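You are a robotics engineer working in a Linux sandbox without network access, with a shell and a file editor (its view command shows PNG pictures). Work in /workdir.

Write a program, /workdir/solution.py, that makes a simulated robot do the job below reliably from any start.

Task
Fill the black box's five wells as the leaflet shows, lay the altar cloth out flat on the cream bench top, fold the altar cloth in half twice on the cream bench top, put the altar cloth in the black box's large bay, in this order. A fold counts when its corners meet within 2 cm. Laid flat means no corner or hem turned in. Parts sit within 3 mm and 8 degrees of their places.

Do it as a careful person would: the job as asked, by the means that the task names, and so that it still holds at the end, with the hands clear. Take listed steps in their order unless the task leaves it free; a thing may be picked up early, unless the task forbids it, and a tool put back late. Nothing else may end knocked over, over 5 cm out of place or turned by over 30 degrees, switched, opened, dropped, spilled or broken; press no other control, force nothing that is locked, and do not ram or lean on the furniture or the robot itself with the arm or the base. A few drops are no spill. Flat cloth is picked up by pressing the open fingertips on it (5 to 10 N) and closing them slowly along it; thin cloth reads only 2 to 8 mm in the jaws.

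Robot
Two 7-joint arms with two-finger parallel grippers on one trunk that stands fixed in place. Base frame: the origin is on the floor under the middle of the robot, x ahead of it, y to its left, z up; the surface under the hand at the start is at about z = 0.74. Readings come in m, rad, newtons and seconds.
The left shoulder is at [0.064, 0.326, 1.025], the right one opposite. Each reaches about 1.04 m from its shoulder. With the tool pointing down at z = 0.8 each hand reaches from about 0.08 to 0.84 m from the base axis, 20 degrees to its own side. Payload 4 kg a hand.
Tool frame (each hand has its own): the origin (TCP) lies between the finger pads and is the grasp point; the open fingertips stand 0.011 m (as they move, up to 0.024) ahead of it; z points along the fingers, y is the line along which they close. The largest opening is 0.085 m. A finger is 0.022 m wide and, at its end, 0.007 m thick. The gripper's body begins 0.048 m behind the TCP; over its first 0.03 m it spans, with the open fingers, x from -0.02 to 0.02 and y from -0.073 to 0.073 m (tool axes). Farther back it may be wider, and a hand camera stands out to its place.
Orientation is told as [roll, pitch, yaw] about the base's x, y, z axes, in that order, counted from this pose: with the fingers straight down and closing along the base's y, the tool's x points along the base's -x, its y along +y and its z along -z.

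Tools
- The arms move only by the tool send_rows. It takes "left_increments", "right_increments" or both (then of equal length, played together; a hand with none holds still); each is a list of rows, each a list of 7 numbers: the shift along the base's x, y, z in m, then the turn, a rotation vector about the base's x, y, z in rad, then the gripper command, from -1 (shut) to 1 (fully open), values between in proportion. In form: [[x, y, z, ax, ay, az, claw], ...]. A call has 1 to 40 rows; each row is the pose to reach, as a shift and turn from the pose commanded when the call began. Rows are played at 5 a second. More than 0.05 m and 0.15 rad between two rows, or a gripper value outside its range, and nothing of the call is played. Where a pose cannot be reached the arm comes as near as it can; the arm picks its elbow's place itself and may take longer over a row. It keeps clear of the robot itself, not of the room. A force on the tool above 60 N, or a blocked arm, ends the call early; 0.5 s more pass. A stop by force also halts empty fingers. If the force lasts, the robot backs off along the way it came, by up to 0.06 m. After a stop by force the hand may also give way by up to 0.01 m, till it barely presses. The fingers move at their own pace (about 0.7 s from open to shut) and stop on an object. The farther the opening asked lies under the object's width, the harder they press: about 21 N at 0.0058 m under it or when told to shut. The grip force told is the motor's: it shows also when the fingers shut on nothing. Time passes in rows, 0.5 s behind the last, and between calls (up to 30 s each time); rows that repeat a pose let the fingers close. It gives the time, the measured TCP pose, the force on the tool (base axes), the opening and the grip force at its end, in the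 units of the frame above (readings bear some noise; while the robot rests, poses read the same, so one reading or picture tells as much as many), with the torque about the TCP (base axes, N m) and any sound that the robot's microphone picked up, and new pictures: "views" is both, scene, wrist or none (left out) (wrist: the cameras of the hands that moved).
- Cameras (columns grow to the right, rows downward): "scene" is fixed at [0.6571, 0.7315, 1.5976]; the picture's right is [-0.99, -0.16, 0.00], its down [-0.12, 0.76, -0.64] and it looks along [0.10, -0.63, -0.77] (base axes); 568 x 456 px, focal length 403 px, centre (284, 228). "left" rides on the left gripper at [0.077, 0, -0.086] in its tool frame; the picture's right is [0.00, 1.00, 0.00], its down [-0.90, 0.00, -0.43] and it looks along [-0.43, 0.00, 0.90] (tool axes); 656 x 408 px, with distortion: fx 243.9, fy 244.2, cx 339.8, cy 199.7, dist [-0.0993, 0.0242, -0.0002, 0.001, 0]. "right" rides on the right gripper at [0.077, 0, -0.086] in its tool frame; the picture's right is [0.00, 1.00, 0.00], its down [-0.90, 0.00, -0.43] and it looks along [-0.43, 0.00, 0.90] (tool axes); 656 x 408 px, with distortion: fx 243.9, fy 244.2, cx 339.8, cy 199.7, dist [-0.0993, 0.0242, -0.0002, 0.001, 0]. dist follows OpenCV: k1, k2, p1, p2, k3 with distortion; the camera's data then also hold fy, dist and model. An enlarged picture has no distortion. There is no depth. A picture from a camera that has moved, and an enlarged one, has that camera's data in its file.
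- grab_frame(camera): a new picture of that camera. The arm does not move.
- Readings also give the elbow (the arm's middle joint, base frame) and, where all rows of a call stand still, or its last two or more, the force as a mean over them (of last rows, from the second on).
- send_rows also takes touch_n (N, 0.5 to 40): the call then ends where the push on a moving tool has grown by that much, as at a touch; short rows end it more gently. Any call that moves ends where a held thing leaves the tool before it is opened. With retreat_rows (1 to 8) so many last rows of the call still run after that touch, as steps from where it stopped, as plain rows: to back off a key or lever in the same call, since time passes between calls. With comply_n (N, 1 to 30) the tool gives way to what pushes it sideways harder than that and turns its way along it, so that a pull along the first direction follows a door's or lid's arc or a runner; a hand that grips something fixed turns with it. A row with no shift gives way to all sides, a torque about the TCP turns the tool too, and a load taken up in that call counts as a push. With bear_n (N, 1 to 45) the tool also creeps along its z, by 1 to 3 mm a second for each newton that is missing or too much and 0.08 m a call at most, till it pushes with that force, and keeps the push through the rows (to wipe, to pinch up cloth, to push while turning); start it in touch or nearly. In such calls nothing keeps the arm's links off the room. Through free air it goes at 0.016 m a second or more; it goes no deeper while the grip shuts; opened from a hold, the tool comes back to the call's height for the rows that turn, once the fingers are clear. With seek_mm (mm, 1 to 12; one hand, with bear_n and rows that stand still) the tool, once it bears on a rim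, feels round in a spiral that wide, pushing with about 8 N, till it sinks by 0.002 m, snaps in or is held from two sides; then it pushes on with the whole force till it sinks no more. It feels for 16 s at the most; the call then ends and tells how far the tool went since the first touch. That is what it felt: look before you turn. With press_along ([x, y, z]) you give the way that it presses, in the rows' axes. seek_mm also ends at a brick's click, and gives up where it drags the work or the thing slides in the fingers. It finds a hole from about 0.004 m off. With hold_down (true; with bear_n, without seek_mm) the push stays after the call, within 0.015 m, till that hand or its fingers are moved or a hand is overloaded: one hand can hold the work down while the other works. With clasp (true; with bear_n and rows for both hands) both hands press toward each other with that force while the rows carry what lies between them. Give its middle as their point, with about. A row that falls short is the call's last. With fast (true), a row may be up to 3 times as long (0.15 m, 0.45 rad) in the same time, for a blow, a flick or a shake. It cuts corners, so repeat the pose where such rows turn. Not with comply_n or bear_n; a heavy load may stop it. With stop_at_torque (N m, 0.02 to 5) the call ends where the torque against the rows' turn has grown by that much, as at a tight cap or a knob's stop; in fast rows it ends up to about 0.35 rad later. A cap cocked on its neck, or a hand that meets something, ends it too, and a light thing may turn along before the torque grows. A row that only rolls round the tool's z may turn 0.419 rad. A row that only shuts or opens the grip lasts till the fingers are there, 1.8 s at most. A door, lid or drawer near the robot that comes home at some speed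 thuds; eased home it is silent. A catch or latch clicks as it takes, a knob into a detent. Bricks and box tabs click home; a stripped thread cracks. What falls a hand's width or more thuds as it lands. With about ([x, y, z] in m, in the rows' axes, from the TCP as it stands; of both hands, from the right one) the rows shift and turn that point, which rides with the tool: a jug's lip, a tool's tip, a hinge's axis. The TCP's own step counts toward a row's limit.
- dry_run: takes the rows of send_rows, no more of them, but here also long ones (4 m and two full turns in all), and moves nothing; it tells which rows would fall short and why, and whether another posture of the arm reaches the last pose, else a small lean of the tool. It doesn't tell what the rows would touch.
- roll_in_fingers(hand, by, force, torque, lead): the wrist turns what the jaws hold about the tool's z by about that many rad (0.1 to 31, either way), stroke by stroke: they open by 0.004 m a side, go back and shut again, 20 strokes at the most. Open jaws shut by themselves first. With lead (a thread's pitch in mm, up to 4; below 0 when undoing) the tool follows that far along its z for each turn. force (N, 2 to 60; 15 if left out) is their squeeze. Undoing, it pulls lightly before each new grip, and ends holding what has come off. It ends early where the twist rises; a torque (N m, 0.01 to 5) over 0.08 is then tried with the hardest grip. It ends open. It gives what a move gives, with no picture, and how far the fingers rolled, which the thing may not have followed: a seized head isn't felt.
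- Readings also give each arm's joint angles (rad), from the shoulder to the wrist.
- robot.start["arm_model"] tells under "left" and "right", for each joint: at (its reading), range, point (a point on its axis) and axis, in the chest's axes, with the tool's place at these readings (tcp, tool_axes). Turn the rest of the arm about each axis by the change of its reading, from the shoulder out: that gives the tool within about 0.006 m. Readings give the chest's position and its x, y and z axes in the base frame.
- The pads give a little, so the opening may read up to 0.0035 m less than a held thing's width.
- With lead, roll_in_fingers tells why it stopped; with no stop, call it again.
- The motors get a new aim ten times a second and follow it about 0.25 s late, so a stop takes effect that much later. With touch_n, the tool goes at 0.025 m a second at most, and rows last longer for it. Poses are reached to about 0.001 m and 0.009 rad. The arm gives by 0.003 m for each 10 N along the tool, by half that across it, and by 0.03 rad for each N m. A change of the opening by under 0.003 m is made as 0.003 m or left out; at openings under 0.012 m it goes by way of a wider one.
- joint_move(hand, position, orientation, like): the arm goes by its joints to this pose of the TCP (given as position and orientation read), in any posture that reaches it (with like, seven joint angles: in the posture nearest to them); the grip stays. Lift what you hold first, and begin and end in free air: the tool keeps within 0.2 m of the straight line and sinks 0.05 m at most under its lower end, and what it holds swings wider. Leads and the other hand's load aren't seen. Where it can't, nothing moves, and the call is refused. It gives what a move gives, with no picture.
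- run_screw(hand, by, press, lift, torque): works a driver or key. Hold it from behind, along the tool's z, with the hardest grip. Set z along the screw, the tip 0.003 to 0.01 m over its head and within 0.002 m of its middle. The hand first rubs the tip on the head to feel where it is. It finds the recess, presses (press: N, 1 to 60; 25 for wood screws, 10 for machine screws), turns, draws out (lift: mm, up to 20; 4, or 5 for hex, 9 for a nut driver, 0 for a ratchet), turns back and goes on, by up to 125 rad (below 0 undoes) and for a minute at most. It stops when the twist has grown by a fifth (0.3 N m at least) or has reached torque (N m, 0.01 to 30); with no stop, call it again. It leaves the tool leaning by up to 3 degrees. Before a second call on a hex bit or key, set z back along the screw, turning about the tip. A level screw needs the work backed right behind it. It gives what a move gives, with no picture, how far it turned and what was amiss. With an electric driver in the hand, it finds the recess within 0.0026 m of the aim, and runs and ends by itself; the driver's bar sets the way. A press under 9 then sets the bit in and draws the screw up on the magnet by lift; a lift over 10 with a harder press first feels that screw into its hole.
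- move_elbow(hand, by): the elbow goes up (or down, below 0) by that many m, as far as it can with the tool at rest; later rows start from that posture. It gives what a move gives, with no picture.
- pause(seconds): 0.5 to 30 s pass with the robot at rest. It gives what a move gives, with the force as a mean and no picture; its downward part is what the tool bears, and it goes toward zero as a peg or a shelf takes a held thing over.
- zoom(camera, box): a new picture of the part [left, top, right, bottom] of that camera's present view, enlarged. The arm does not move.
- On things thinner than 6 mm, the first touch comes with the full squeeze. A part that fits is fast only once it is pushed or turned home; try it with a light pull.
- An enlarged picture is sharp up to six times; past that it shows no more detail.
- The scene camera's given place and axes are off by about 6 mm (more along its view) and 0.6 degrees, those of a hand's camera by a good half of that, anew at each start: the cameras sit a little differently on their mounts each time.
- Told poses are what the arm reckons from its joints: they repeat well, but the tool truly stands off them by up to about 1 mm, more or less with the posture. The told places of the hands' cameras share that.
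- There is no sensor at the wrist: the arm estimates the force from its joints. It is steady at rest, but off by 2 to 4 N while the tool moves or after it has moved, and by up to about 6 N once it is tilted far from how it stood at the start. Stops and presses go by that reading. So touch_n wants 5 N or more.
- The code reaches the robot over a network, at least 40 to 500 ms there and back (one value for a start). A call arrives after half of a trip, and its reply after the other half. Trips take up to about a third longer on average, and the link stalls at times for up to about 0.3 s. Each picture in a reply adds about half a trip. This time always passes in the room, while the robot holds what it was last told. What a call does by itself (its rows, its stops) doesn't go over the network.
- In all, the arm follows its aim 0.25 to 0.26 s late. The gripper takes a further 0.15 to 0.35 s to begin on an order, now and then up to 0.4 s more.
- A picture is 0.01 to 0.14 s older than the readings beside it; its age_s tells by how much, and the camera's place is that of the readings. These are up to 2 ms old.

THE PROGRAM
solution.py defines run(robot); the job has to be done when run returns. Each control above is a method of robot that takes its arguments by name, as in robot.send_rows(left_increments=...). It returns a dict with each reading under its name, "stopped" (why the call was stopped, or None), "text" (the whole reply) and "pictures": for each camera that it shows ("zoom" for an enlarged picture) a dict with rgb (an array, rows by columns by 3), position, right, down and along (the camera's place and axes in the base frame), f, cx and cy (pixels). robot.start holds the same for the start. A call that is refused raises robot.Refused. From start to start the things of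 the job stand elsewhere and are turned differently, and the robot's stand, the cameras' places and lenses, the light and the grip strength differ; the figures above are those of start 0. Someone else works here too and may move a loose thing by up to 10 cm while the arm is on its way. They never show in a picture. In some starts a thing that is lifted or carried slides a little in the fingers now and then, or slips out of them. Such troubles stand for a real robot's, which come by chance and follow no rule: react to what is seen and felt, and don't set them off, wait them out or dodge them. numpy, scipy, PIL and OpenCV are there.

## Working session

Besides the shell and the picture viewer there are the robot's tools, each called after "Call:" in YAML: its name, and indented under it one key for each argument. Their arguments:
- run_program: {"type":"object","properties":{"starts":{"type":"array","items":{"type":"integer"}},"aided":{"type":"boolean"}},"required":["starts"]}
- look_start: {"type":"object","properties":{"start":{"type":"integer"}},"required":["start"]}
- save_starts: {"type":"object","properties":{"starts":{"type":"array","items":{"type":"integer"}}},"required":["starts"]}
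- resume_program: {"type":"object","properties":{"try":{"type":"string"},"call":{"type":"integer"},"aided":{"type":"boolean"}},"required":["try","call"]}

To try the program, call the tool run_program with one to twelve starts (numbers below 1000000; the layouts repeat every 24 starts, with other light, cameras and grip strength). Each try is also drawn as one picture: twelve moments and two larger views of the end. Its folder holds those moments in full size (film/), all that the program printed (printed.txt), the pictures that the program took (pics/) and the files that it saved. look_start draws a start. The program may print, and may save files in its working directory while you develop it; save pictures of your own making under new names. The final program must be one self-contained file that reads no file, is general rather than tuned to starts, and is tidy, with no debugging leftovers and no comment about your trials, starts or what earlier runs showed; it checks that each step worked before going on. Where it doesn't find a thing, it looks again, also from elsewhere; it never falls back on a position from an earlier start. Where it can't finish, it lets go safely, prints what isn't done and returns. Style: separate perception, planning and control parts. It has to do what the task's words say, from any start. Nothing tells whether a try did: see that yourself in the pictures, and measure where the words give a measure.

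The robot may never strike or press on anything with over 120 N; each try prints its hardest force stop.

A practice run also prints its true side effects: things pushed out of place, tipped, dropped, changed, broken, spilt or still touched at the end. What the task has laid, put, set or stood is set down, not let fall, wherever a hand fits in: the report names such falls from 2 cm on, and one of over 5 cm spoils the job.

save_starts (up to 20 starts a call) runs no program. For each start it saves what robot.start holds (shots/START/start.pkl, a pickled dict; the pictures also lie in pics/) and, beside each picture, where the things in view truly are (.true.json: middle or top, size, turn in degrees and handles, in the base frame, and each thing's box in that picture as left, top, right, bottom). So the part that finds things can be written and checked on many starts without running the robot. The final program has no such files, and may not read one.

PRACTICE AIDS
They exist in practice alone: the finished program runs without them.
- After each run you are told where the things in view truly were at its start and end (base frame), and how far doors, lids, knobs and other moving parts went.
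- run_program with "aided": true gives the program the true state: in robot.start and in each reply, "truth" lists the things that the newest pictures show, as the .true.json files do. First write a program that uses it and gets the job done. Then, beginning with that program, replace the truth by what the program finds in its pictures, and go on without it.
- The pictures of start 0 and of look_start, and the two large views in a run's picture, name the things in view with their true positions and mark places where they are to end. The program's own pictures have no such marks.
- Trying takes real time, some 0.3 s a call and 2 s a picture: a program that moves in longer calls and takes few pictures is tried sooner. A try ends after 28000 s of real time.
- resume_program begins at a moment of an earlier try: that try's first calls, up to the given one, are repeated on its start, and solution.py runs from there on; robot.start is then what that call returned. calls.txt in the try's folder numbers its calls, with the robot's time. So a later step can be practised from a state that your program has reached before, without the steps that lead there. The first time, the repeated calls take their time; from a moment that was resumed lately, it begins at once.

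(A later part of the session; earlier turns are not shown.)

```bash
cd /workdir && sed -n 280,320p src/f2_plan_cloth.py; cat src/i_cloth.py
```

```text
            for pair in itertools.product(*(self.corner_pinches(hand, corners[hand])[:4] for hand in hands)):
                pinches = dict(zip(hands, pair))
                hold = stretch.hold(pinches, corners, stretch.span)
                if (self.side_by_side({hand: pinch.pose() for hand, pinch in pinches.items()})
                        and all(turns_freely(hand, pinches[hand], hold.pinches[hand]) for hand in hands)
                        and hold.poses(hold.line, 0.86, 0.0, 0.6, TIGHT) and self.lay(hold, stretch.sweep)):
                    return stretch, corners, pinches
        return None

    def by_edge(self, outline, attempt):
        """The most promising stretch between neighbouring corners. Later attempts draw lots between close ones,
        so that none repeats for ever."""
        corners = outline.triangle() or [corner for corner in outline.corners()
                                         if corner.merit > 0.4 and outline.share > MOSTLY_OPEN]
        lots = np.random.default_rng(attempt)
        pairs = [(first, second) for first, second in zip(corners, corners[1:] + corners[:1])
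                 if 0.24 < span(first.point, second.point) < CLOTH_SIDE + 0.015]
        pairs.sort(key=lambda pair: -pair[0].merit - pair[1].merit - 0.1 * attempt * lots.random()
                   - 0.2 * np.sin(self.bench.yaw - bearing(pair[1].point - pair[0].point)))
        return next(filter(None, (self.stretch(BY_EDGE, *pair) for pair in pairs)), None)

    def by_diagonal(self, outline):
        """The stretch between the ends of a cloth that lies so long that these must be opposite corners.
        The triangle is to point at the robot, for then it opens away from it."""
        ends = sorted(outline.tips(outline.farthest), key=lambda end: self.bench.local(end.point)[1])
        return self.stretch(BY_DIAGONAL, *ends) if span(ends[0].point, ends[1].point) > 0.368 else None

    def choose_one(self, outline, attempt):
        """The hold on a corner, or failing that on any clear place, with the goal and route that lay the cloth out."""
        lots = np.random.default_rng(attempt)
        corners = sorted(outline.corners(), key=lambda corner: -corner.merit - 0.1 * attempt * lots.random())
        inside = [Corner(outline.middle + share * (point - outline.middle), bearing(outline.middle - point), 0.0)
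                  for share in (0.3, 0.7) for point in outline.points[::30]]
        for corner in corners + inside:
            for hand in sorted(HANDS, key=lambda hand: span(corner.point, SHOULDER[hand])):
                for pinch in self.corner_pinches(hand, corner)[:1]:
                    hold = Hold({hand: pinch}, Frame(pinch.point, corner.inward))
                    plan = self.lay(hold, HANG)
                    if plan:
                        return hold, *plan
        return None


# ======================================================================================
# Control: the cloth
# ======================================================================================

PINCH_OPEN, HELD_OPENING = 0.042, 0.0008
DOWNWARD = [0, 0, -1]
CLOTH_STEPS = ("lay the cloth flat", "fold it once", "fold it again", "put it in the bay")


class Cloth:
    """Lays the cloth flat, folds it twice and puts it in the bay."""

    def __init__(self, arms, eyes, wells):
        self.arms, self.eyes, self.wells = arms, eyes, wells
        self.bench, self.place, self.outline = wells.bench, None, None
        self.berth, self.lifted, self.done = ARMS_BERTH, False, 0

    def plan(self, step, *args):
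        """What a planning step of Layout gives with the usual leans, or else with any."""
        plans = (step(Layout(self.bench, self.wells.box, self.wells.hand, usual, self.berth), *args) for usual in (True, False))
        return next(filter(None, plans), None)

    # ---- looking

    def bring(self, poses, height, opening=FULL_OPEN, then=None):
        """Bring these open hands to their poses by way of this height, and any other hand out of their way,
        in postures from which the paths `then` can follow. If two hands do not get there, later plans give them more room."""
        arms = self.arms

        def paths(goals):
            return {hand: [Step(at_height(arms.place(hand), max(arms.place(hand)[2], height))),
                           Step(*goals.get(hand, rest_pose(hand)), opening)] for hand in HANDS}

        def arrive():
            return arms.move(paths(poses)) and (not then or arms.could(then))

        rows = arms.poses(paths(poses))
        direct = all(hands_apart({"left": left[:2], "right": right[:2]}) for left, right in zip(*rows.values()))
        if direct and arrive():
            return True
        log("by way of rest", direct)  # DEV
        if not arms.move(paths({})) or direct or then:
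            for hand in HANDS:
                arms.reset_posture(hand, *rest_pose(hand))
        if arrive():
            return True
        self.berth += 0.015 * (len(poses) > 1)
        log("BERTH", self.berth)  # DEV
        return False

    def look_down(self, target, distance, z):
        """The outline as a hand sees it from above, if possible the hand whose camera is calibrated."""
        hands = sorted(HANDS, key=lambda hand: hand != self.wells.hand)
        for leans, hand in itertools.product(((PLUMB_LEAN, 0.6), (0.75, 0.9, 1.05)), hands):
            pose = viewpoint(hand, target, distance, (self.bench.yaw, bearing(target - SHOULDER[hand])), leans, 0.25)
            if pose:
                self.bring({hand: pose}, OVER_PARTS)
                outline = find_cloth(self.eyes.look(hand, rebalance=True), z)
                if outline and self.bench.local(outline.middle)[0] < 0.38:
                    return find_cloth(self.eyes.close_up(hand, outline.points, 0.025), z)
                break
        return None

    def survey(self, distance=0.48, z=BENCH_Z + 0.002):
        """The cloth's outline, seen whole from above."""
        others = [self.bench.point(0.18, left, BENCH_Z) for left in (0.32, 0.0, 0.55, -0.3)]
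        for target in others if self.place is None else [self.place, *others]:
            for _ in range(3):
                outline = self.look_down(at_height(target, BENCH_Z), distance, z)
                if not outline:
                    break
                self.outline, self.place = outline, outline.middle
                show(self.arms, "survey")  # DEV
                if span(target, self.place) < (0.1 if outline.sure.mean() > 0.93 else 0.03):
                    return outline
                target = self.place
        raise Failed("the cloth was not found")

    def survey_patch(self, model):
        self.place = model.mean(0)
        return self.survey(0.14 + sides_of(model).mean(), model[0, 2])

    # ---- handling

    def hover(self, pinches):
        return self.bring({hand: pinch.pose(OVER_CLOTH) for hand, pinch in pinches.items()}, OVER_CLOTH)

    def holds(self, hands):
        return all(self.arms.asked[hand] < 0.01 and HELD_OPENING < self.arms.opening(hand) < 0.02 for hand in hands)

    def press(self, poses, opening):
        """Set the open fingertips on the cloth."""
        arms = self.arms
        if not arms.move({hand: [Step(at_height(at, 0.812), axes, opening), Step(at_height(at, 0.776))]
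                          for hand, (at, axes) in poses.items()}):
            return False
        arms.move({hand: [Step(at_height(at, 0.755 - 1.6 * opening ** 2))] for hand, (at, _) in poses.items()}, touch_n=6)
        return True

    def ease(self, hands, rise):
        self.arms.move({hand: [Step(self.arms.place(hand) + rise * UP, rows=2), Step()] for hand in hands})
        log("eased", [self.arms.opening(h) for h in hands])  # DEV
        return self.holds(hands)

    def pinch(self, pinches, force=9, rise=0.01):
        """Gather a ridge of cloth in each of these hands. True if all of them hold one."""
        if not self.press({hand: pinch.pose() for hand, pinch in pinches.items()}, PINCH_OPEN):
            return False
        self.arms.move({hand: [Step(rows=4), Step(opening=0.0, rows=4), Step()] for hand in pinches},
                       bear_n=force, press_along=DOWNWARD)
        return self.ease(pinches, rise)

    def follow(self, route, speed=0.03):
        """Play a route of poses. True if the cloth is still held at its end."""
        paths = {hand: [Step(*poses[hand]) for poses in route] for hand in route[0]}
        return self.arms.move(paths, speed=speed) and self.holds(paths)

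    def release(self, hands, opening=0.032):
        arms = self.arms
        arms.move({hand: [Step(opening=opening), Step(rows=2), Step(arms.place(hand) - 0.07 * arms.axes(hand)[:, 2])]
                   for hand in hands})
        show(arms, "released")  # DEV

    def lay(self, hold, goal, route, sweep):
        """Lift the held cloth, lay it down along the route and let go. True if it was held to the end."""
        count, self.lifted = len(sweep.waypoints) - 1, True
        if not self.follow(route[:-count], 0.04):
            return False
        show(self.arms, "hang"); DEBUG and [self.eyes.look(h) for h in route[0]]  # DEV
        if not self.follow(route[-count:]):
            return False
        show(self.arms, "laid"); DEBUG and [self.eyes.look(h) for h in route[0]]  # DEV
        self.place = footprint(goal, sweep).mean(0)
        self.release(hold.pinches)
        return True

    def set_down(self):
        """Bring whatever the hands still hold down to the bench, and open them."""
        arms = self.arms
        holding = [hand for hand in HANDS if self.holds([hand])]
        empty = [hand for hand in HANDS if arms.asked[hand] < 0.06 and hand not in holding and arms.place(hand)[2] < 0.83]
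        if empty:
            self.release(empty, PINCH_OPEN)
        if holding and min(arms.place(hand)[2] for hand in holding) > 0.8:
            for hand in set(HANDS) - set(holding):
                arms.go(hand, Step(*rest_pose(hand), FULL_OPEN))
            middle = np.mean([arms.place(hand) for hand in holding], 0)
            self.place = self.plan(Layout.landing, middle)[0]
            for z, options in ((middle[2] - 0.3 * (middle[2] - 0.8), {}), (0.8, {}), (0.775, {"touch_n": 8})):
                shift = at_height(self.place, z) - np.mean([arms.place(hand) for hand in holding], 0)
                arms.move({hand: [Step(arms.place(hand) + shift)] for hand in holding}, speed=0.03, **options)
        if holding:
            self.release(holding, PINCH_OPEN)

    # ---- laying flat

    def spread(self, stretch, corners, pinches):
        """Take two corners, draw the cloth taut between them, let it hang and lay it out."""
        arms = self.arms
        log("spread", stretch.span, {h: (p.point[:2].round(3).tolist(), round(p.facing, 2), round(p.lean, 2)) for h, p in pinches.items()})  # DEV
        if not (self.hover(pinches) and self.pinch(pinches)):
            return
        widths = min(span(*(pinch.point for pinch in pinches.values())), stretch.span - 0.045), stretch.span
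        holds = (stretch.hold(pinches, corners, width) for width in widths)
        slack, taut = (hold.poses(hold.line, 0.86, 0.0, 0.6, 0) for hold in holds)
        if not (slack and taut and self.follow([slack])):
            return
        arms.move({hand: [Step(*pose)] for hand, pose in taut.items()}, touch_n=7)
        width = stretch.span - sum(span(arms.place(hand), pose[0]) for hand, pose in taut.items())
        log("stretched", width, [arms.force(h) for h in HANDS], [arms.opening(h) for h in HANDS]); show(arms)  # DEV
        hold = stretch.hold(pinches, corners, width)
        plan = self.holds(HANDS) and self.plan(Layout.lay, hold, stretch.sweep)
        if plan:
            self.lay(hold, *plan, stretch.sweep)

    def hang_out(self, outline, attempt):
        """Let the cloth hang so that its folds fall out. From one hand it comes to lie long, from its two ends
        as a triangle, and from two neighbouring corners open."""
        pair = self.plan(Layout.by_edge, outline, attempt) or self.plan(Layout.by_diagonal, outline)
        single = not pair and self.plan(Layout.choose_one, outline, attempt)
        if pair:
            self.spread(*pair)
        elif not single:
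            raise Failed("the cloth lies out of reach")
        elif self.hover(single[0].pinches) and self.pinch(single[0].pinches):
            self.lay(*single, HANG)
        self.set_down()

    def wipe(self, wipes, opening=WIPE_OPEN):
        """Slide the cloth over the bench under the fingertips."""
        arms, starts = self.arms, {hand: poses[0] for hand, poses in wipes.items()}
        log("wipe", {h: (p[0][0][:2].round(3).tolist(), p[-1][0][:2].round(3).tolist()) for h, p in wipes.items()})  # DEV
        above = {hand: (at_height(at, OVER_CLOTH), axes) for hand, (at, axes) in starts.items()}
        strokes = {hand: [Step(*pose) for pose in poses] + [Step(at_height(poses[-1][0], OVER_CLOTH))] for hand, poses in wipes.items()}
        if self.bring(above, OVER_CLOTH, opening, strokes) and self.press(starts, opening):
            arms.move({hand: [Step(rows=3), *(Step(at_height(at, arms.place(hand)[2]), axes) for at, axes in poses[1:]), Step()]
                       for hand, poses in wipes.items()}, speed=0.02, spin=0.12, bear_n=7, press_along=DOWNWARD)
            show(arms, "wiped")  # DEV
            self.place = self.place + np.mean([poses[-1][0] - poses[0][0] for poses in wipes.values()], 0) / 2

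    def lay_flat(self):
        """Returns the cloth's corners once it lies flat where it can be folded."""
        widest, stalls = 0.0, 0
        for attempt in range(24):
            outline = self.survey()
            log("flat?", lies_flat(outline), "%.2f" % (outline.area / CLOTH_SIDE ** 2), "dep %.3f" % outline.departures(outline.quad()).max(), " ".join("(%.0f %.0f m%.1f)" % (*1000 * c.point[:2], c.merit) for c in outline.corners()))  # DEV
            quad = outline.quad()
            if lies_flat(outline) and self.bench.local(quad)[:, 0].min() > 0.004 and self.plan(Layout.slide_flat, quad, TIGHT):
                return quad
            share = outline.share
            widest, stalls = max(widest, share), 0 if share > widest + 0.02 else stalls + 1
            wipes = (stalls < (3 if share > 0.75 else 2) and (share > MOSTLY_OPEN or not self.lifted)
                     and self.plan(Layout.square_up if share > 0.52 else Layout.draw_out, outline))
            if wipes:
                self.wipe(wipes)
            else:
                self.hang_out(outline, attempt)
                widest = 0.0
        raise Failed("the cloth would not lie flat")

    # ---- folding and stowing

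    def locate(self, model):
        """The corners of the cloth, which may overhang. If it has lost the model's shape, it is drawn straight; or None."""
        for tries_left in (2, 1, 0):
            outline = self.survey_patch(model)
            quad = fit_patch(outline, model, self.bench)
            wipes = quad is None and tries_left and self.plan(Layout.straighten, outline)
            if not wipes:
                return quad
            self.wipe(wipes)

    def take_flap(self, carry):
        """Shut the jaws on the faces of the overhanging flap. True if they hold it."""
        arms, (before, low, under, raised, shut) = self.arms, carry.grip
        above = {hand: (at_height(at, OVER_CLOTH), axes) for hand, (at, axes) in before.items()}
        if not self.bring(above, OVER_CLOTH, EDGE_OPEN):
            return False
        if arms.move({hand: [Step(*before[hand]), Step(*low[hand]), Step(*under[hand], rows=2), Step(*raised[hand], rows=3), Step()]
                      for hand in above}):
            DEBUG and [self.eyes.look(hand) for hand in above]  # DEV
            arms.move({hand: [Step(*shut[hand], 0.0, rows=6), Step(rows=2)] for hand in above})
        log("flap", [(hand, arms.opening(hand), arms.force(hand)) for hand in above]); show(arms)  # DEV
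        if self.holds(above):
            return True
        arms.move({hand: [Step(opening=EDGE_OPEN, rows=3), Step(*before[hand]), Step(*above[hand])] for hand in above})
        return False

    def carry_flap(self, quad, slide_step, carry_step):
        """Slide the cloth until a flap overhangs, and carry it by that as the planning step says.
        Returns the patch where it should then lie, or None."""
        for _ in range(6):
            carry = self.plan(carry_step, quad, TIGHT)
            log("carry", carry_step.__name__, carry and list(carry.grip[0]), self.bench.local(quad))  # DEV
            if carry and self.take_flap(carry):
                return self.finish(carry, quad, carry_step)
            if not carry:
                slide = self.plan(slide_step, quad, TIGHT)
                if not slide:
                    return None
                self.wipe(slide.strokes, slide.opening)
                quad = slide.patch
            quad = self.locate(quad)
            if quad is None:
                return None
        return None

    def finish(self, carry, quad, carry_step):
        """Lift the held flap, lay it down and let go. Returns the patch where the cloth should then lie, or None."""
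        arms, held = self.arms, self.follow(carry.lift, 0.028)
        show(arms, "lifted %s" % held); log([arms.force(h) for h in carry.grip[0]]); DEBUG and [self.eyes.look(hand) for hand in carry.grip[0]]  # DEV
        if held and carry_step is Layout.stow and self.wells.note_box(self.eyes.look(self.wells.hand)):
            log("box seen", self.wells.box)  # DEV
            carry = self.plan(carry_step, quad, 0.0) or carry
            carry.lay.insert(0, carry.lift[-1])
        held = held and self.follow(carry.lay, 0.02)
        show(arms, "laid %s" % held); log([arms.force(h) for h in carry.grip[0]]); DEBUG and [self.eyes.look(hand) for hand in carry.grip[0]]  # DEV
        if held:
            self.place, (first, last) = carry.patch.mean(0), carry.leave
            arms.move({hand: [Step(), Step(opening=0.014), Step(rows=3), Step(*first[hand], carry.opening, rows=8), Step(),
                              Step(*last[hand], rows=3), Step(last[hand][0] - 0.1 * last[hand][1][:, 2])] for hand in first})
        self.set_down()
        for hand in carry.grip[0]:
            arms.reset_posture(hand, *rest_pose(hand))
        show(arms, "left")  # DEV
        return carry.patch if held else None

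    def find_edge_again(self):
        """Measure the bench's edge with the calibrated camera."""
        hand = self.wells.hand
        for left in (0.0, -0.15, -0.3):
            pose = viewpoint(hand, self.bench.point(0.05, left, BENCH_Z), 0.3, (self.bench.yaw,))
            if pose and self.bring({hand: pose}, OVER_PARTS):
                bench = find_bench([self.eyes.look(hand)])
                log("edge", self.bench, bench)  # DEV
                if bench and span(bench.origin, self.bench.origin) < 0.03:
                    self.bench = bench
                    return

    def fold(self, quad, slide_step, fold_step, open_corners):
        """Returns the folded cloth's corners if it lies neatly and the upper layer does not reach beyond the lower, or None."""
        patch = self.carry_flap(quad, slide_step, fold_step)
        quad = None if patch is None else neat_quad(self.survey_patch(patch), patch, open_corners, 0.014)
        log("beyond", quad is not None and beyond(patch, quad[open_corners]))  # DEV
        return quad if quad is not None and beyond(patch, quad[open_corners]).max() < 0.022 else None

    def first_fold(self, flat):
        return self.fold(flat, Layout.slide_flat, Layout.first_fold, [2, 3])

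    def second_fold(self, half):
        return self.fold(half, Layout.slide_half, Layout.second_fold, [0])

    def stow(self, quarter):
        """Returns the quarter's corners if it lies neatly in the bay, or None."""
        self.wells.find_box_again()
        patch = self.carry_flap(quarter, Layout.slide_quarter, Layout.stow)
        quad = None if patch is None else neat_quad(self.survey_patch(patch), patch, [0], 0.026)
        return quad if quad is not None and np.abs(self.wells.box.local(quad)).max() < BAY_HALF + 0.003 else None

    def fold_and_stow(self):
        """Go through the steps, and begin anew whenever one has not come out well."""
        self.arms.reset_posture(self.wells.hand, *rest_pose(self.wells.hand))
        self.find_edge_again()
        for _ in range(4):
            self.done = 0
            quad = self.lay_flat()
            for step in (self.first_fold, self.second_fold, self.stow):
                self.done += 1
                DEBUG and STOP == self.done - 1 and 1 / 0  # DEV
                quad = step(quad)
                if quad is None:
                    break
            else:
                self.done += 1
                return self.wells.check(self.eyes.look(self.wells.hand))
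            log("AGAIN after", self.done)  # DEV
        raise Failed("the cloth would not stay neatly folded")
```

```bash
cd /workdir && cat src/a_head.py src/b_reach.py src/c_control.py src/g_eyes.py src/j_run.py src/z_dev.py
```

```text
"""Altar kit: fill the five wells, lay the cloth flat, fold it twice and put it in the bay."""
import functools
import itertools
from dataclasses import dataclass

import cv2
import numpy as np
from scipy.optimize import least_squares
from scipy.spatial.transform import Rotation

PI = np.pi
UP = np.array([0.0, 0.0, 1.0])
HANDS = ("left", "right")
BENCH_Z = 0.74
FULL_OPEN = 0.085


class Failed(Exception):
    """A step cannot be finished."""


# ======================================================================================
# Geometry
# ======================================================================================

def turn(vector):
    return cv2.Rodrigues(np.array(vector, float))[0]


def heading(angle):
    return np.array([np.cos(angle), np.sin(angle), 0.0])


def bearing(vector):
    return float(np.arctan2(vector[1], vector[0]))


def wrap(angle, period=2 * PI):
    return (angle + period / 2) % period - period / 2


def unit(vector):
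    return np.asarray(vector, float) / np.linalg.norm(vector)


def at_height(point, z):
    return np.array([point[0], point[1], z])


def span(a, b):
    """Horizontal distance."""
    return float(np.hypot(a[0] - b[0], a[1] - b[1]))


@dataclass
class Frame:
    """A level frame: a point, and the bearing of its first axis."""
    origin: np.ndarray
    yaw: float

    def point(self, ahead, left, z):
        return at_height(self.origin + ahead * heading(self.yaw) + left * heading(self.yaw + PI / 2), z)

    def local(self, points):
        """(ahead, left) of these points."""
        return (np.asarray(points) - self.origin) @ np.column_stack([heading(self.yaw), heading(self.yaw + PI / 2)])

    def grid(self, aheads, lefts, z):
        return (at_height(self.origin, z) + np.asarray(aheads)[:, None, None] * heading(self.yaw)
                + np.asarray(lefts)[None, :, None] * heading(self.yaw + PI / 2))


TOOL_DOWN = np.diag([-1.0, 1.0, -1.0])


def tool(facing, lean=0.0, side=0.0):
    """Tool axes with the camera on the side `facing`. The fingers swing from straight down
    toward that side by `lean`, and then about the level facing axis toward its left by `side`."""
    return turn(UP * facing) @ turn([side, 0, 0]) @ turn([0, -lean, 0]) @ turn(UP * PI) @ TOOL_DOWN


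def swing_and_facing(axes):
    """Split tool axes into the least swing from straight down and the facing before it."""
    normal = np.array([axes[1, 2], -axes[0, 2], 0.0])
    size = np.linalg.norm(normal)
    swing = normal / size * np.arctan2(size, -axes[2, 2]) if size > 1e-9 else np.zeros(3)
    return swing, bearing(turn(-swing) @ axes[:, 0])


# ======================================================================================
# Planning: reach
# ======================================================================================

SHOULDER = {"left": np.array([0.06, 0.33, 1.025]), "right": np.array([0.06, -0.33, 1.025])}
OUTWARD = {"left": 1.0, "right": -1.0}
WRIST_TO_TCP, UPPER_ARM, FOREARM = 0.3095, 0.42, 0.314
CAMERA_SEAT = np.array([0.077, 0.0, -0.086])
PLUMB_LEAN = 0.445  # the lean at which a hand's camera looks straight down


def nearer_hand(point):
    return min(HANDS, key=lambda hand: span(point, SHOULDER[hand]))


def rest_pose(hand):
    return SHOULDER[hand] + [0.38, 0.1 * OUTWARD[hand], 0.0], tool(0.0, 0.2)


def wrist_offset(hand, at, axes):
    return at - WRIST_TO_TCP * axes[:, 2] - SHOULDER[hand]


def forearm_bearing(hand, at, axes):
    return bearing(wrist_offset(hand, at, axes) + 0.05 * heading(0.0)) - 0.25 * OUTWARD[hand]


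def free_facing(hand, at, axes, facing):
    """The same facing, counted within the last joint's range."""
    middle = forearm_bearing(hand, at, axes)
    return middle + wrap(facing - middle)


def forearm_way(wrist):
    """The forearm's direction, elbow up, with the wrist at this offset from the shoulder."""
    length, level = np.linalg.norm(wrist), np.hypot(wrist[0], wrist[1])
    dip = np.arccos(np.clip((length ** 2 + FOREARM ** 2 - UPPER_ARM ** 2) / (2 * length * FOREARM), -1, 1))
    slope = np.arctan2(wrist[2], level) - dip
    return np.array([wrist[0] / level * np.cos(slope), wrist[1] / level * np.cos(slope), np.sin(slope)])


def spare_reach(hand, at, axes, most_twist=2.6):
    """The room in metres that the pose leaves to the arm's nearest limit; below 0 it is out of reach."""
    wrist = wrist_offset(hand, at, axes)
    length = np.linalg.norm(wrist)
    if length > UPPER_ARM + FOREARM:
        return UPPER_ARM + FOREARM - 0.004 - length
    bend = np.arccos(np.clip(forearm_way(wrist) @ axes[:, 2], -1, 1))
    twist = abs(wrap(swing_and_facing(axes)[1] - forearm_bearing(hand, at, axes)))
    return min(UPPER_ARM + FOREARM - 0.004 - length, length - 0.255, 0.2 * (2.0 - bend), 0.2 * (most_twist - twist))


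def easy_posture(hand, at):
    inward = -OUTWARD[hand] * bearing(at - SHOULDER[hand])
    return [inward - 0.4, 0.6, -0.6, 1.4, 0.3, 1.5, -0.4]


def viewpoint(hand, target, distance, facings, leans=(PLUMB_LEAN, 0.6, 0.75, 0.9, 1.05, 1.2), ahead=0.0):
    """The first pose in reach whose camera has the target at this distance, `ahead` rad above its axis."""
    for lean, facing in itertools.product(leans, facings):
        axes = tool(facing, lean)
        slant = lean - PLUMB_LEAN + ahead
        camera = target + distance * (np.cos(slant) * UP - np.sin(slant) * heading(facing))
        at = camera - axes @ CAMERA_SEAT
        if spare_reach(hand, at, axes) > 0.005:
            return at, axes
    return None


# ======================================================================================
# Control: the arms
# ======================================================================================


@dataclass
class Step:
    """A waypoint of one hand. What is None stays as it is."""
    at: object = None
    axes: object = None
    opening: object = None
    rows: int = 1


class Arms:
    """Moves the hands through absolute poses and keeps the latest readings."""

    def __init__(self, robot):
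        self.robot = robot
        self.reading = robot.start
        self.asked = {hand: FULL_OPEN if self.opening(hand) > 0.08 else 0.0 if self.opening(hand) < 0.01
                      else self.opening(hand) for hand in HANDS}

    def place(self, hand):
        return np.array(self.reading[hand + "_position"], float)

    def axes(self, hand):
        return Rotation.from_euler("xyz", self.reading[hand + "_orientation"]).as_matrix() @ TOOL_DOWN

    def opening(self, hand):
        return self.reading[hand + "_opening"]

    def force(self, hand):
        return np.array(self.reading[hand + "_contact_force"], float)

    def poses(self, paths, speed=0.048, spin=0.14):
        """One pose for each row and hand. The hands pass their waypoints together, and each
        wrist turns the way that stays clear of its last joint's end."""
        now, poses = {}, {hand: [] for hand in paths}
        for hand in paths:
            swing, facing = swing_and_facing(self.axes(hand))
            now[hand] = np.r_[self.place(hand), swing, free_facing(hand, self.place(hand), self.axes(hand), facing),
                              self.asked[hand]]
        for steps in itertools.zip_longest(*paths.values(), fillvalue=Step()):
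            goal, count = {}, 1
            for hand, step in zip(paths, steps):
                new = now[hand].copy()
                if step.at is not None:
                    new[:3] = step.at
                if step.axes is not None:
                    new[3:6], facing = swing_and_facing(step.axes)
                    new[6] = free_facing(hand, new[:3], step.axes, facing)
                if step.opening is not None:
                    new[7] = step.opening
                change = new - now[hand]
                angle = np.linalg.norm(change[3:6] + UP * change[6]) * (1 + 0.4 * np.linalg.norm(new[3:6]))
                count = max(count, step.rows, int(np.ceil(np.linalg.norm(change[:3]) / speed - 1e-6)),
                            int(np.ceil(angle / spin - 1e-6)))
                goal[hand] = new
            for hand in paths:
                for state in np.linspace(now[hand], goal[hand], count + 1)[1:]:
                    poses[hand].append((state[:3], turn(state[3:6]) @ tool(state[6]), state[7]))
            now = goal
        return poses

    @staticmethod
    def _rows(poses, place, axes):
        return [[*map(float, at - place), *map(float, Rotation.from_matrix(to @ axes.T).as_rotvec()),
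                 float(np.clip(2 * opening / FULL_OPEN - 1, -1, 1))] for at, to, opening in poses]

    def move(self, paths, speed=0.048, spin=0.14, **options):
        """Play the waypoints {hand: [Step]}. True if nothing stopped the call or fell short."""
        poses = self.poses(paths, speed, spin)
        base = {hand: (self.place(hand), self.axes(hand)) for hand in paths}
        total = len(next(iter(poses.values())))
        for first in range(0, total, 40):
            part = {hand: poses[hand][first:first + 40] for hand in paths}
            rows = {hand + "_increments": self._rows(part[hand], *base[hand]) for hand in paths}
            self.reading = self.robot.send_rows(**rows, **options)
            if self.reading["stopped"] or "out of reach" in self.reading["text"]:
                "changed by as much" in (self.reading["stopped"] or "") or log("stop", self.reading["stopped"], [l for l in self.reading["text"].split("\n") if "reach" in l])  # DEV
                return False
            for hand in paths:
                base[hand], self.asked[hand] = part[hand][-1][:2], part[hand][-1][2]
        return True

    def could(self, paths):
        """Whether the robot reckons that it could play these waypoints, with its arms clear of each other."""
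        poses = self.poses(paths)
        rows = {hand + "_increments": self._rows(poses[hand][:40], self.place(hand), self.axes(hand)) for hand in paths}
        return "fall short" not in self.robot.dry_run(**rows)["text"]

    def go(self, hand, *steps, **options):
        return self.move({hand: list(steps)}, **options)

    def travel(self, hand, at, axes, height, opening=None):
        """Go to the pose by way of this height, or higher where either end lies higher."""
        here, steps = self.place(hand), []
        if here[2] < height - 0.005:
            steps.append(Step(at_height(here, height)))
        steps.append(Step(at_height(at, max(at[2], height)), axes, opening))
        if at[2] < height:
            steps.append(Step(at))
        return self.go(hand, *steps)

    def settle(self, hand, at, axes):
        """Take out what is left between the measured pose and the wanted one."""
        for _ in range(2):
            slant = np.linalg.norm(Rotation.from_matrix(axes @ self.axes(hand).T).as_rotvec())
            if np.linalg.norm(self.place(hand) - at) > 0.0004 or slant > 0.006:
                self.go(hand, Step(at, axes))

    def reset_posture(self, hand, at, axes):
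        """Go by the joints into the elbow-up posture with the wrist mid-range."""
        angles = Rotation.from_matrix(axes @ TOOL_DOWN).as_euler("xyz")
        self.reading = self.robot.joint_move(hand=hand, position=list(map(float, at)),
                                             orientation=list(map(float, angles)), like=easy_posture(hand, at))

    def wait(self, seconds):
        self.reading = self.robot.pause(seconds=seconds)


class Eyes:
    """Takes pictures with the hands' cameras and keeps what is known about these."""

    def __init__(self, robot, arms):
        self.robot, self.arms = robot, arms
        self.mount = {hand: np.zeros(6) for hand in HANDS}
        self.lens = {hand: robot.start["pictures"][hand] for hand in HANDS}
        self.white = {hand: bench_colour(self.lens[hand]["rgb"]) for hand in HANDS}
        self.seat = {}
        for hand in HANDS:
            view, axes = View(self.lens[hand]), arms.axes(hand)
            self.seat[hand] = axes.T @ (view.origin - arms.place(hand)), axes.T @ view.axes

    def view(self, hand, picture):
        return View(picture, self.mount[hand], self.white[hand])

    def expected(self, hand):
        """The camera as it stands now, without a new picture."""
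        shift, axes = (self.arms.axes(hand) @ part for part in self.seat[hand])
        return self.view(hand, {**self.lens[hand], "position": self.arms.place(hand) + shift,
                                "right": axes[:, 0], "down": axes[:, 1], "along": axes[:, 2]})

    def look(self, hand, rebalance=False):
        """A new picture. With `rebalance` the bench top in it sets the camera's white."""
        picture = self.robot.grab_frame(camera=hand)["pictures"][hand]
        if rebalance:
            self.white[hand] = bench_colour(picture["rgb"])
        return self.view(hand, picture)

    def close_up(self, hand, points, margin):
        """An enlarged picture that holds these points with a margin in metres round them."""
        camera = self.expected(hand)
        points = np.reshape(points, (-1, 3))
        pixels, margin = camera.project(points), margin / camera.pixel_size(points.mean(0))
        low, high = pixels.min(0) - margin, pixels.max(0) + margin
        half = min(max(np.max((high - low) / camera.size), 1 / 6), 1) * camera.size / 2
        middle = np.clip((low + high) / 2, half, camera.size - half)
        box = [int(v) for v in (*(middle - half), *(middle + half))]
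        return self.view(hand, self.robot.zoom(camera=hand, box=box)["pictures"]["zoom"])


# ======================================================================================
# The job
# ======================================================================================

def look_for_bench(arms, eyes):
    """The bench's frame, from the first pictures or else from looks ahead."""
    bench = find_bench([eyes.view(hand, eyes.lens[hand]) for hand in HANDS])
    for hand in HANDS:
        arms.reset_posture(hand, *rest_pose(hand))
    for lean, facing in ((PLUMB_LEAN, 0.0), (0.8, 0.5), (0.8, -0.5)):
        if not bench:
            arms.move({hand: [Step(rest_pose(hand)[0], tool(facing, lean))] for hand in HANDS})
            bench = find_bench([eyes.look(hand, rebalance=True) for hand in HANDS])
    if not bench:
        raise Failed("the bench was not found")
    return bench


def withdraw(arms):
    """Set down what the hands still hold, open them and bring them clear."""
    for hand in HANDS:
        if arms.asked[hand] < 0.01 and arms.opening(hand) > HELD_OPENING:
            arms.go(hand, Step(at_height(arms.place(hand), TOUCH_Z)), touch_n=7)
            arms.go(hand, Step(opening=min(FULL_OPEN, arms.opening(hand) + 0.02), rows=3))
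        arms.travel(hand, *rest_pose(hand), OVER_PARTS, FULL_OPEN)


def run(robot):
    arms = Arms(robot)
    _ARMS[0] = arms  # DEV
    eyes, wells, cloth = Eyes(robot, arms), None, None
    try:
        wells = Wells(arms, eyes, look_for_bench(arms, eyes))
        wells.fill()
        cloth = Cloth(arms, eyes, wells)
        cloth.fold_and_stow()
    except (Failed, robot.Refused) as trouble:
        print("Stopped:", trouble)
    if cloth:
        cloth.set_down()
    withdraw(arms)
    undone = [f"seat the {part.name}" for part in PARTS if not wells or part not in wells.seated]
    undone += CLOTH_STEPS[cloth.done if cloth else 0:]
    print("Not done: " + "; ".join(undone) if undone else "The job is done.")
    show(arms, "end"); log("cpu", _time.process_time(), "real", _time.time() - _T0)  # DEV
import time as _time, pickle as _pickle
_T0=_time.time(); _ARMS=[None]; CAP=[1e9]; LOUD=[False]
def log(*a):
    t=_ARMS[0].reading['time_s'] if _ARMS[0] else 0
    if t>CAP[0]: CAP[0]=1e9; raise SystemExit
    line=' '.join(map(str,['[%5.1f]'%t,*[np.round(x,4).tolist() if isinstance(x,(np.ndarray,float)) else x for x in a]])).replace('np.float64','').replace('array','')
    open('log.txt','a').write(line+'\n')
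    if LOUD[0]: print(line,flush=True)
def tr(A,name='altar cloth'):
    return {t['name']:t for t in A.reading.get('truth',[])}.get(name)
def show(A,tag=''):
    t=tr(A)
    if not t: log(tag,'no cloth truth'); return
    c=np.array(t['own_corners']); g=[(i,j,np.linalg.norm(c[i]-c[j])) for i in range(4) for j in range(i+1,4)]
    log(tag,'open',t['lies_open'],'top',t['top_z'],' '.join('(%.0f %.0f %.0f)'%tuple(1000*(p-[0,0,0.74])) for p in c),' '.join('%.0f'%(1000*d) for i,j,d in g)); return c
def tell(A,part,pose=None,facing=0):
    t=tr(A,part.name)
    if not t: return ''
    if pose is None: return 'TRUE %s tilt %s yaw %s z %s'%(t['centre'],t.get('tilt'),t['yaw'],t['foot_top_z'])
    return 'TRUE d %s dz %.4f tilt %s'%(Frame(pose.foot,facing).local(np.array(t['centre'])).round(4).tolist(),t['foot_top_z'][0]-pose.foot[2],t.get('tilt'))
def boot(robot):
    r=robot.pause(seconds=0.5); g=lambda h:1.0 if r[h+'_opening']>0.08 else -1.0 if r[h+'_opening']<0.01 else r[h+'_opening']/0.0425-1
    robot.start=robot.send_rows(left_increments=[[0,0,0,0,0,0,g('left')]],right_increments=[[0,0,0,0,0,0,g('right')]],views='wrist')
    A=Arms(robot); _ARMS[0]=A; E=Eyes(robot,A); t=tr(A,'cream bench top'); yaw=wrap(np.radians(t['yaw']),PI)
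    top=np.array(t.get('top',t.get('centre'))); return A,E,Frame(heading(yaw)*(top@heading(yaw)-0.36),yaw)
DEBUG=False; STOP=0
def boot2(robot,lead=None):
    A,E,bench=boot(robot); W=Wells(A,E,bench); W.seated=set(PARTS); W.prepare()
    return A,E,W,Cloth(A,E,W)
MOUNTS={(0.701,-0.386):[-0.002, -0.005, -0.0021, -0.0074, 0.0006, 0.0051],(0.75,-0.252):[0.0022, 0.0006, 0.0022, 0.0016, -0.0012, -0.0021],(0.387,-0.71):[0.0012, 0.0003, 0.0062, 0.0046, -0.0007, 0.0026],(0.712,-0.288):[0.0014, -0.001, 0.0042, -0.0014, 0.0027, 0.0001],(0.767,-0.223):[0.0012, -0.007, -0.0011, 0.0017, -0.0012, -0.0046],(0.77,-0.38):[0.0026, -0.0038, -0.0004, 0.002, -0.0033, -0.0024],(0.735,-0.328):[0.0013, -0.0021, 0.0021, -0.0013, 0.0015, -0.0004],(0.76,-0.366):[-0.0001, -0.0035, -0.0022, -0.0052, 0.0018, 0.0039],(0.75,-0.336):[-0.001, 0.0022, 0.001, 0.0015, 0.0031, 0.002]}
def boot3(robot):
    A,E,bench=boot(robot); W=Wells(A,E,bench); W.seated=set(PARTS)
    T={t['name']:t for t in robot.grab_frame(camera='scene')['truth']}; bx=T['altar kit box']; by=np.radians(bx['yaw'])
    W.box=Frame(at_height(np.array(bx['centre'])-0.026*heading(by),0.745),by)
    E.mount['right']=np.array(MOUNTS[min(MOUNTS,key=lambda k:span(k,bx['centre']))])
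    C=Cloth(A,E,W); C.place=np.array(T['altar cloth']['centre']); return A,E,W,C
```

```bash
cd /workdir && cat src/e2_cloth.py src/d_view.py
```

```text
# ======================================================================================
# Perception: the cloth
# ======================================================================================

CLOTH_SIDE = 0.316
OUTLINE_STEP = 0.002
MOSTLY_OPEN = 0.64  # a share of the cloth that no doubled one shows


@dataclass
class Corner:
    """A pointed place of the cloth's outline, the bearing of its bisector, and how much it looks like a true corner."""
    point: np.ndarray
    inward: float
    merit: float


@dataclass
class Outline:
    """The cloth's outline in a picture, counter-clockwise in even steps, and which of its points are no hidden stretch."""
    view: View
    points: np.ndarray
    sure: np.ndarray

    @property
    def area(self):
        return cv2.contourArea(self.points[:, :2].astype(np.float32))

    @property
    def share(self):
        return self.area / CLOTH_SIDE ** 2

    @property
    def middle(self):
        moments = cv2.moments(self.points[:, :2].astype(np.float32))
        return np.array([moments["m10"] / moments["m00"], moments["m01"] / moments["m00"], self.points[0, 2]])

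    def chords(self, length):
        """From each point, the vectors to the points this far on and this far back."""
        count = round(length / OUTLINE_STEP)
        return np.roll(self.points, -count, 0) - self.points, np.roll(self.points, count, 0) - self.points

    def angles(self, length):
        on, back = self.chords(length)
        return (np.arctan2(back[:, 1], back[:, 0]) - np.arctan2(on[:, 1], on[:, 0])) % (2 * PI)

    def corners(self):
        """The pointed places, in their order round the outline."""
        fine, coarse, (on, back) = self.angles(0.01), self.angles(0.034), self.chords(0.034)
        sharpness, corners = fine + self.angles(0.02), []
        for index in np.flatnonzero((fine < 2.15) & (coarse < 2.2)):
            near = np.arange(index - 10, index + 11) % len(fine)
            if sharpness[index] == sharpness[near].min() and self.sure[near[4:-4]].mean() > 0.8:
                blunt, rounded = coarse[index] - PI / 2, fine[index] - min(coarse[index], PI / 2)
                merit = 1 - max(0.8 * blunt, -0.3 * blunt) - 1.2 * max(rounded - 0.25, 0)
                corners.append(Corner(self.points[index], bearing(unit(on[index]) + unit(back[index])), merit))
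        return [corner for corner in corners if corner.merit > 0]

    def tips(self, indices):
        """These places as corners, whatever their shape, in their order round the outline."""
        on, back = self.chords(0.06)
        return [Corner(self.points[index], bearing(unit(on[index]) + unit(back[index])), 1.0) for index in sorted(indices)]

    @property
    def farthest(self):
        spans = np.linalg.norm(self.points[:, None] - self.points, axis=-1)
        return np.unravel_index(spans.argmax(), spans.shape)

    @property
    def triangles(self):
        """The signed area that each point makes with the two that lie farthest apart."""
        first, second = self.points[list(self.farthest)]
        return np.cross(self.points - first, second - first)[:, 2] / 2

    def triangle(self):
        """The three corners of a cloth that lies doubled along its diagonal, or None."""
        areas = np.abs(self.triangles)
        fits = span(*self.points[list(self.farthest)]) > 0.37 and self.area < 1.3 * areas.max()
        return self.tips([*self.farthest, areas.argmax()]) if fits else None

    def four_corners(self):
        """The four pointed places that are likeliest to be the corners of a mostly open cloth, or None."""
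        def merit(corners):
            points = np.array([corner.point for corner in corners])
            area = cv2.contourArea(points[:, :2].astype(np.float32)) / self.area
            return sum(corner.merit for corner in corners) + 3 * area if sides_of(points).max() < CLOTH_SIDE + 0.02 else 0

        best = max(itertools.combinations(self.corners(), 4), key=merit, default=None)
        if best and merit(best) > 3.8:
            return best
        return self.tips([*self.farthest, self.triangles.argmax(), self.triangles.argmin()]) if self.share > MOSTLY_OPEN else None

    def quad(self):
        """The corners of the four-sided figure that the outline is nearest to, counter-clockwise."""
        quad = np.c_[cv2.boxPoints(cv2.minAreaRect((self.points[:, :2] * 1000).astype(np.float32))) / 1000,
                     np.full(4, self.points[0, 2])]
        for reach in (0.03, 0.012):
            refined = []
            for before, corner, after in zip(np.roll(quad, 1, 0), quad, np.roll(quad, -1, 0)):
                normals, offsets = [], []
                for other in (before, after):
                    side = Frame(corner, bearing(other - corner))
                    along, off = side.local(self.points).T
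                    used = self.sure & (along > 0.016) & (along < 0.085) & (np.abs(off) < reach)
                    slope, offset = np.polyfit(along[used], off[used], 1) if used.sum() > 12 else (0.0, 0.0)
                    normals.append(heading(side.yaw + PI / 2 + np.arctan(slope))[:2])
                    offsets.append(normals[-1] @ side.point(0, offset, 0)[:2])
                refined.append(at_height(np.linalg.lstsq(np.array(normals), offsets, rcond=None)[0], corner[2]))
            quad = np.array(refined)
        return quad

    def departures(self, quad):
        """How far each point strays from the four-sided figure."""
        return np.abs(beyond(quad, self.points))

    def lighting(self, points):
        """How brightly the cloth is lit at this grid of points, and which of them are free of its print."""
        pixels = self.view.project(points)
        plain = self.view.sample(cv2.erode(self.view.mask("purple").astype(np.float32), disc(2)), pixels) > 0.99
        return np.log(self.view.sample(self.view.shade[2], pixels) + 0.01), plain

    def fallen_back(self, quad):
        """A flap that has fallen back casts dark lines on the cloth. The number of the corner nearest to such lines, or None."""
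        points = Frame(quad[0], bearing(quad[1] - quad[0])).grid(*(np.arange(0, side, 0.001) for side in sides_of(quad)[:2]), quad[0, 2])
        light, plain = self.lighting(points)
        wide, narrow = (cv2.GaussianBlur(light * plain, (0, 0), size) / (cv2.GaussianBlur(np.float32(plain), (0, 0), size) + 1e-4)
                        for size in (5, 1.2))
        inner = np.s_[30:-30, 30:-30]
        lines = points[inner][((wide - narrow) * plain)[inner] > 0.045]
        log("lines", len(lines))  # DEV
        return int(np.linalg.norm(quad - lines.mean(0), axis=1).argmin()) if len(lines) > 100 else None

    def ledge(self, corner, other, length):
        """Where a lower layer stands out, it lies in the shade of the upper one. The plainest such step in shade
        along this length of the side from the corner toward the other: how far in it lies, and its depth."""
        side, insets = Frame(corner, bearing(other - corner)), np.arange(-0.003, 0.034, 0.0005)
        inward = np.sign(side.local(self.middle)[1])
        light, plain = self.lighting(side.grid(np.arange(0.004, length, 0.001), inward * insets, corner[2]))
        steps = cv2.blur((light[:, 6:] - light[:, :-6]) * (plain[:, 6:] & plain[:, :-6]), (1, 13))
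        plainest = np.argsort(steps.max(1))[len(steps) // 2:]
        return float(np.median(insets[3 + steps.argmax(1)[plainest]])), float(np.median(steps.max(1)[plainest]))


def sides_of(quad):
    return np.linalg.norm(np.roll(quad, -1, 0) - quad, axis=1)


def beyond_sides(quad, points):
    """How far each point lies outside each side of the counter-clockwise figure; below 0 it lies inside."""
    normals = np.cross(np.roll(quad, -1, 0) - quad, UP) / sides_of(quad)[:, None]
    return ((points[:, None] - quad) * normals).sum(-1)


def beyond(quad, points):
    return beyond_sides(quad, points).max(1)


def moved(quad, middle, swing):
    return at_height(middle, quad[0, 2]) + (quad - quad.mean(0)) @ turn(swing * UP).T


def in_order_of(model, quad):
    """The same corners, beginning with the one that answers to the model's first."""
    return max((np.roll(quad, k, 0) for k in range(4)), key=lambda rolled: (rolled * (model - model.mean(0))).sum())


def find_cloth(view, z=BENCH_Z + 0.002):
    """The outline of the purple cloth with its gold print, as it lies at this height; or None."""
    purple = tidied(view.mask("purple"), 1, 0)
    pieces = blobs(purple, 300)
    if not pieces:
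        return None
    size = view.pixel_size(view.on_level(pieces[0].mean(0), z))
    hull = cv2.morphologyEx(purple.astype(np.uint8), cv2.MORPH_CLOSE, disc(0.02 / size)) > 0
    cloth = tidied(purple | (hull & view.mask("print", "dark")), 0, max(2, 0.004 / size))
    pixels = max(cv2.findContours(cloth.astype(np.uint8), cv2.RETR_EXTERNAL, cv2.CHAIN_APPROX_NONE)[0],
                 key=cv2.contourArea)[:, 0].astype(float)
    pixels = np.mean([np.roll(pixels, shift, 0) for shift in range(-1, 2)], 0)
    points = view.on_level(pixels, z)
    if cv2.contourArea(points[:, :2].astype(np.float32), oriented=True) < 0:
        points = points[::-1]
    lengths = np.r_[0, np.cumsum(np.linalg.norm(np.diff(points, axis=0), axis=1))]
    marks = np.arange(0, lengths[-1], OUTLINE_STEP)
    outline = Outline(view, np.column_stack([np.interp(marks, lengths, column) for column in points.T]), None)
    if not 0.005 < outline.area < 0.13:
        return None
    on, back = outline.chords(0.006)
    beside = view.project(outline.points + np.cross(on - back, UP) * max(0.4, 4 * size / 0.012))
    outline.sure = view.inside(beside) & (view.sample(view.mask("ground", "print").astype(np.float32), beside[None])[0] > 0.5)
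    return outline


def lies_flat(outline):
    """Whether the outline is the cloth's whole square, with no corner or hem turned in."""
    quad = outline.quad()
    tips = np.linalg.norm(outline.points[:, None] - quad, axis=-1).min(0)
    return (outline.share > 0.93 and sides_of(quad).min() > 0.95 * CLOTH_SIDE
            and tips.max() < 0.008 and outline.departures(quad).max() < 0.009 and outline.sure.mean() > 0.85)


def neat_quad(outline, model, open_corners, play):
    """The outline's corners in the model's order, if its layers meet at these corners and it is at most
    this much larger than the model; or None."""
    quad = in_order_of(model, outline.quad())
    excess = sides_of(quad) - sides_of(model)
    ledges = [[outline.ledge(quad[k], quad[k - by], length) for by in (1, 3)] for k in open_corners for length in (0.05, 0.11)]
    gaps = [np.hypot(*(inset * (depth > 0.09) for inset, depth in pair)) for pair in ledges]
    log("neat?", sides_of(quad), outline.departures(quad).max(), "gaps", np.array(gaps), quad[:, :2])  # DEV
    neat = (-0.02 < excess.min() and excess.max() < play and outline.departures(quad).max() < 0.016
            and max(gaps) < 0.022 and outline.fallen_back(quad) not in open_corners)
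    return quad if neat else None


def fit_patch(outline, model, bench):
    """The model patch moved onto the outline, of which a part may droop over the bench's edge; None if they differ."""
    points = outline.points[outline.sure & (bench.local(outline.points)[:, 0] > 0.01)]
    if len(points) * OUTLINE_STEP < 0.6 * sides_of(model).sum():
        return None
    fit = least_squares(lambda move: beyond(moved(model, move, move[2]), points), [*outline.middle[:2], 0.0],
                        loss="soft_l1", f_scale=0.002)
    log("fit", fit.x, np.percentile(np.abs(fit.fun), [50, 90, 100]))  # DEV
    return moved(model, fit.x, fit.x[2]) if np.percentile(np.abs(fit.fun), 90) < 0.008 else None

# ======================================================================================
# Perception: pictures and cameras
# ======================================================================================

# Colours as bounds on (log red/green, log blue/green, brightness), all relative to the bench top.
COLOURS = {
    "bench": ((-0.07, 0.07), (-0.09, 0.09), (0.55, 9)),
    "ground": ((-0.09, 0.12), (-0.16, 0.14), (0.3, 9)),
    "dark": ((-0.3, 0.3), (-0.2, 0.45), (0, 0.4)),
    "cap": ((-0.3, 0.15), (0.04, 0.4), (0, 0.42)),
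    "red": ((0.55, 9), (-0.5, 0.5), (0.12, 9)),
    "yellow": ((-0.2, 0.26), (-9, -0.62), (0.18, 9)),
    "green": ((-9, -0.14), (-0.6, 0.1), (0.12, 9)),
    "cork": ((0.16, 0.5), (-1.2, -0.34), (0.18, 9)),
    "pink": ((0.09, 0.5), (-0.04, 0.3), (0.25, 9)),
    "blue": ((-9, -0.03), (0.42, 9), (0.15, 9)),
    "print": ((0.1, 0.9), (-9, 9), (0.12, 9)),
    "purple": ((0.12, 0.9), (0.4, 9), (0.12, 9)),
}


def bench_colour(rgb):
    """The colour of the lit bench top in a picture that shows much of it."""
    rgb = np.asarray(rgb)[::4, ::4].reshape(-1, 3).astype(float)
    red, green, blue = rgb.T
    pale = rgb[(blue > 0.6 * red) & (blue < 0.99 * red) & (green > 0.8 * red) & (green > 90)]
    if len(pale) < 200:
        return np.array([215.0, 205.0, 180.0])
    return np.median(pale[pale[:, 1] >= np.percentile(pale[:, 1], 55)], axis=0)


def shades(rgb, white):
    logs = np.log((rgb.astype(np.float32) + 4) / (white + 4).astype(np.float32))
    return logs[..., 0] - logs[..., 1], logs[..., 2] - logs[..., 1], np.exp(logs.max(-1))


def coloured(shade, *names):
    return np.any([np.all([(low < part) & (part < high) for part, (low, high) in zip(shade, COLOURS[name])], 0)
                   for name in names], 0)


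def disc(radius):
    return cv2.getStructuringElement(cv2.MORPH_ELLIPSE, (2 * int(radius) + 1,) * 2)


def tidied(mask, specks, holes):
    """The mask without specks and holes up to these radii."""
    mask = cv2.morphologyEx(mask.astype(np.uint8), cv2.MORPH_OPEN, disc(specks))
    return cv2.morphologyEx(mask, cv2.MORPH_CLOSE, disc(holes)) > 0


def blobs(mask, least=1):
    """The mask's connected pieces as arrays of (column, row), the largest first."""
    count, labels, stats, _ = cv2.connectedComponentsWithStats(mask.astype(np.uint8))
    pieces = []
    for label in sorted(range(1, count), key=lambda k: -stats[k, 4]):
        left, top, width, height, area = stats[label]
        if area >= least:
            pieces.append(np.argwhere(labels[top:top + height, left:left + width] == label)[:, ::-1] + [left, top])
    return pieces


class View:
    """A picture with its camera. `mount` corrects the told pose: a shift and a turn in camera axes."""

    def __init__(self, picture, mount=np.zeros(6), white=None):
        self.picture, self.white = picture, white
        self.rgb = np.asarray(picture["rgb"])
        told = Rotation.from_matrix(np.column_stack([picture[k] for k in ("right", "down", "along")])).as_matrix()
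        self.origin = np.array(picture["position"], float) + told @ mount[:3]
        self.axes = told @ turn(mount[3:])
        self.focal = np.array([picture["f"], picture.get("fy", picture["f"])], float)
        self.centre = np.array([picture["cx"], picture["cy"]], float) - 0.5
        self.dist = np.array(picture.get("dist", np.zeros(5)), float)
        self.size = np.array(self.rgb.shape[1::-1])

    def project(self, points):
        local = (np.asarray(points, float) - self.origin) @ self.axes
        flat = local[..., :2] / np.maximum(local[..., 2:], 1e-3)
        x, y = flat[..., 0], flat[..., 1]
        k1, k2, p1, p2, k3 = self.dist
        r2 = np.minimum(x * x + y * y, 4.0)
        gain = 1 + r2 * (k1 + r2 * (k2 + r2 * k3))
        bent = np.stack([x * gain + 2 * p1 * x * y + p2 * (r2 + 2 * x * x),
                         y * gain + 2 * p2 * x * y + p1 * (r2 + 2 * y * y)], -1)
        return bent * self.focal + self.centre

    def rays(self, pixels):
        pixels = np.asarray(pixels, float)
        bent = ((pixels - self.centre) / self.focal).reshape(-1, 1, 2)
        flat = cv2.undistortPointsIter(bent, np.eye(3), self.dist, None, None, (cv2.TERM_CRITERIA_COUNT, 20, 0))
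        rays = np.c_[flat[:, 0], np.ones(len(flat))] @ self.axes.T
        return (rays / np.linalg.norm(rays, axis=1, keepdims=True)).reshape(*pixels.shape[:-1], 3)

    def on_level(self, pixels, z):
        """Where the pixels' rays meet the level plane at height z."""
        rays = self.rays(pixels)
        return self.origin + rays * (z - self.origin[2]) / np.minimum(rays[..., 2:], -1e-3)

    def inside(self, pixels, margin=2):
        return np.all((pixels >= margin) & (pixels <= self.size - 1 - margin), axis=-1)

    def sample(self, image, pixels):
        """The image's values at these pixels, which come as a two-dimensional array of them."""
        pixels = pixels.astype(np.float32)
        return cv2.remap(image, pixels[..., 0], pixels[..., 1], cv2.INTER_LINEAR)

    def pixel_size(self, point):
        return float((point - self.origin) @ self.axes[:, 2]) / self.focal[0]

    def shade(self):
        return shades(cv2.GaussianBlur(self.rgb.astype(np.float32), (0, 0), 0.8), self.white)

    def mask(self, *names):
        return coloured(self.shade, *names)
```

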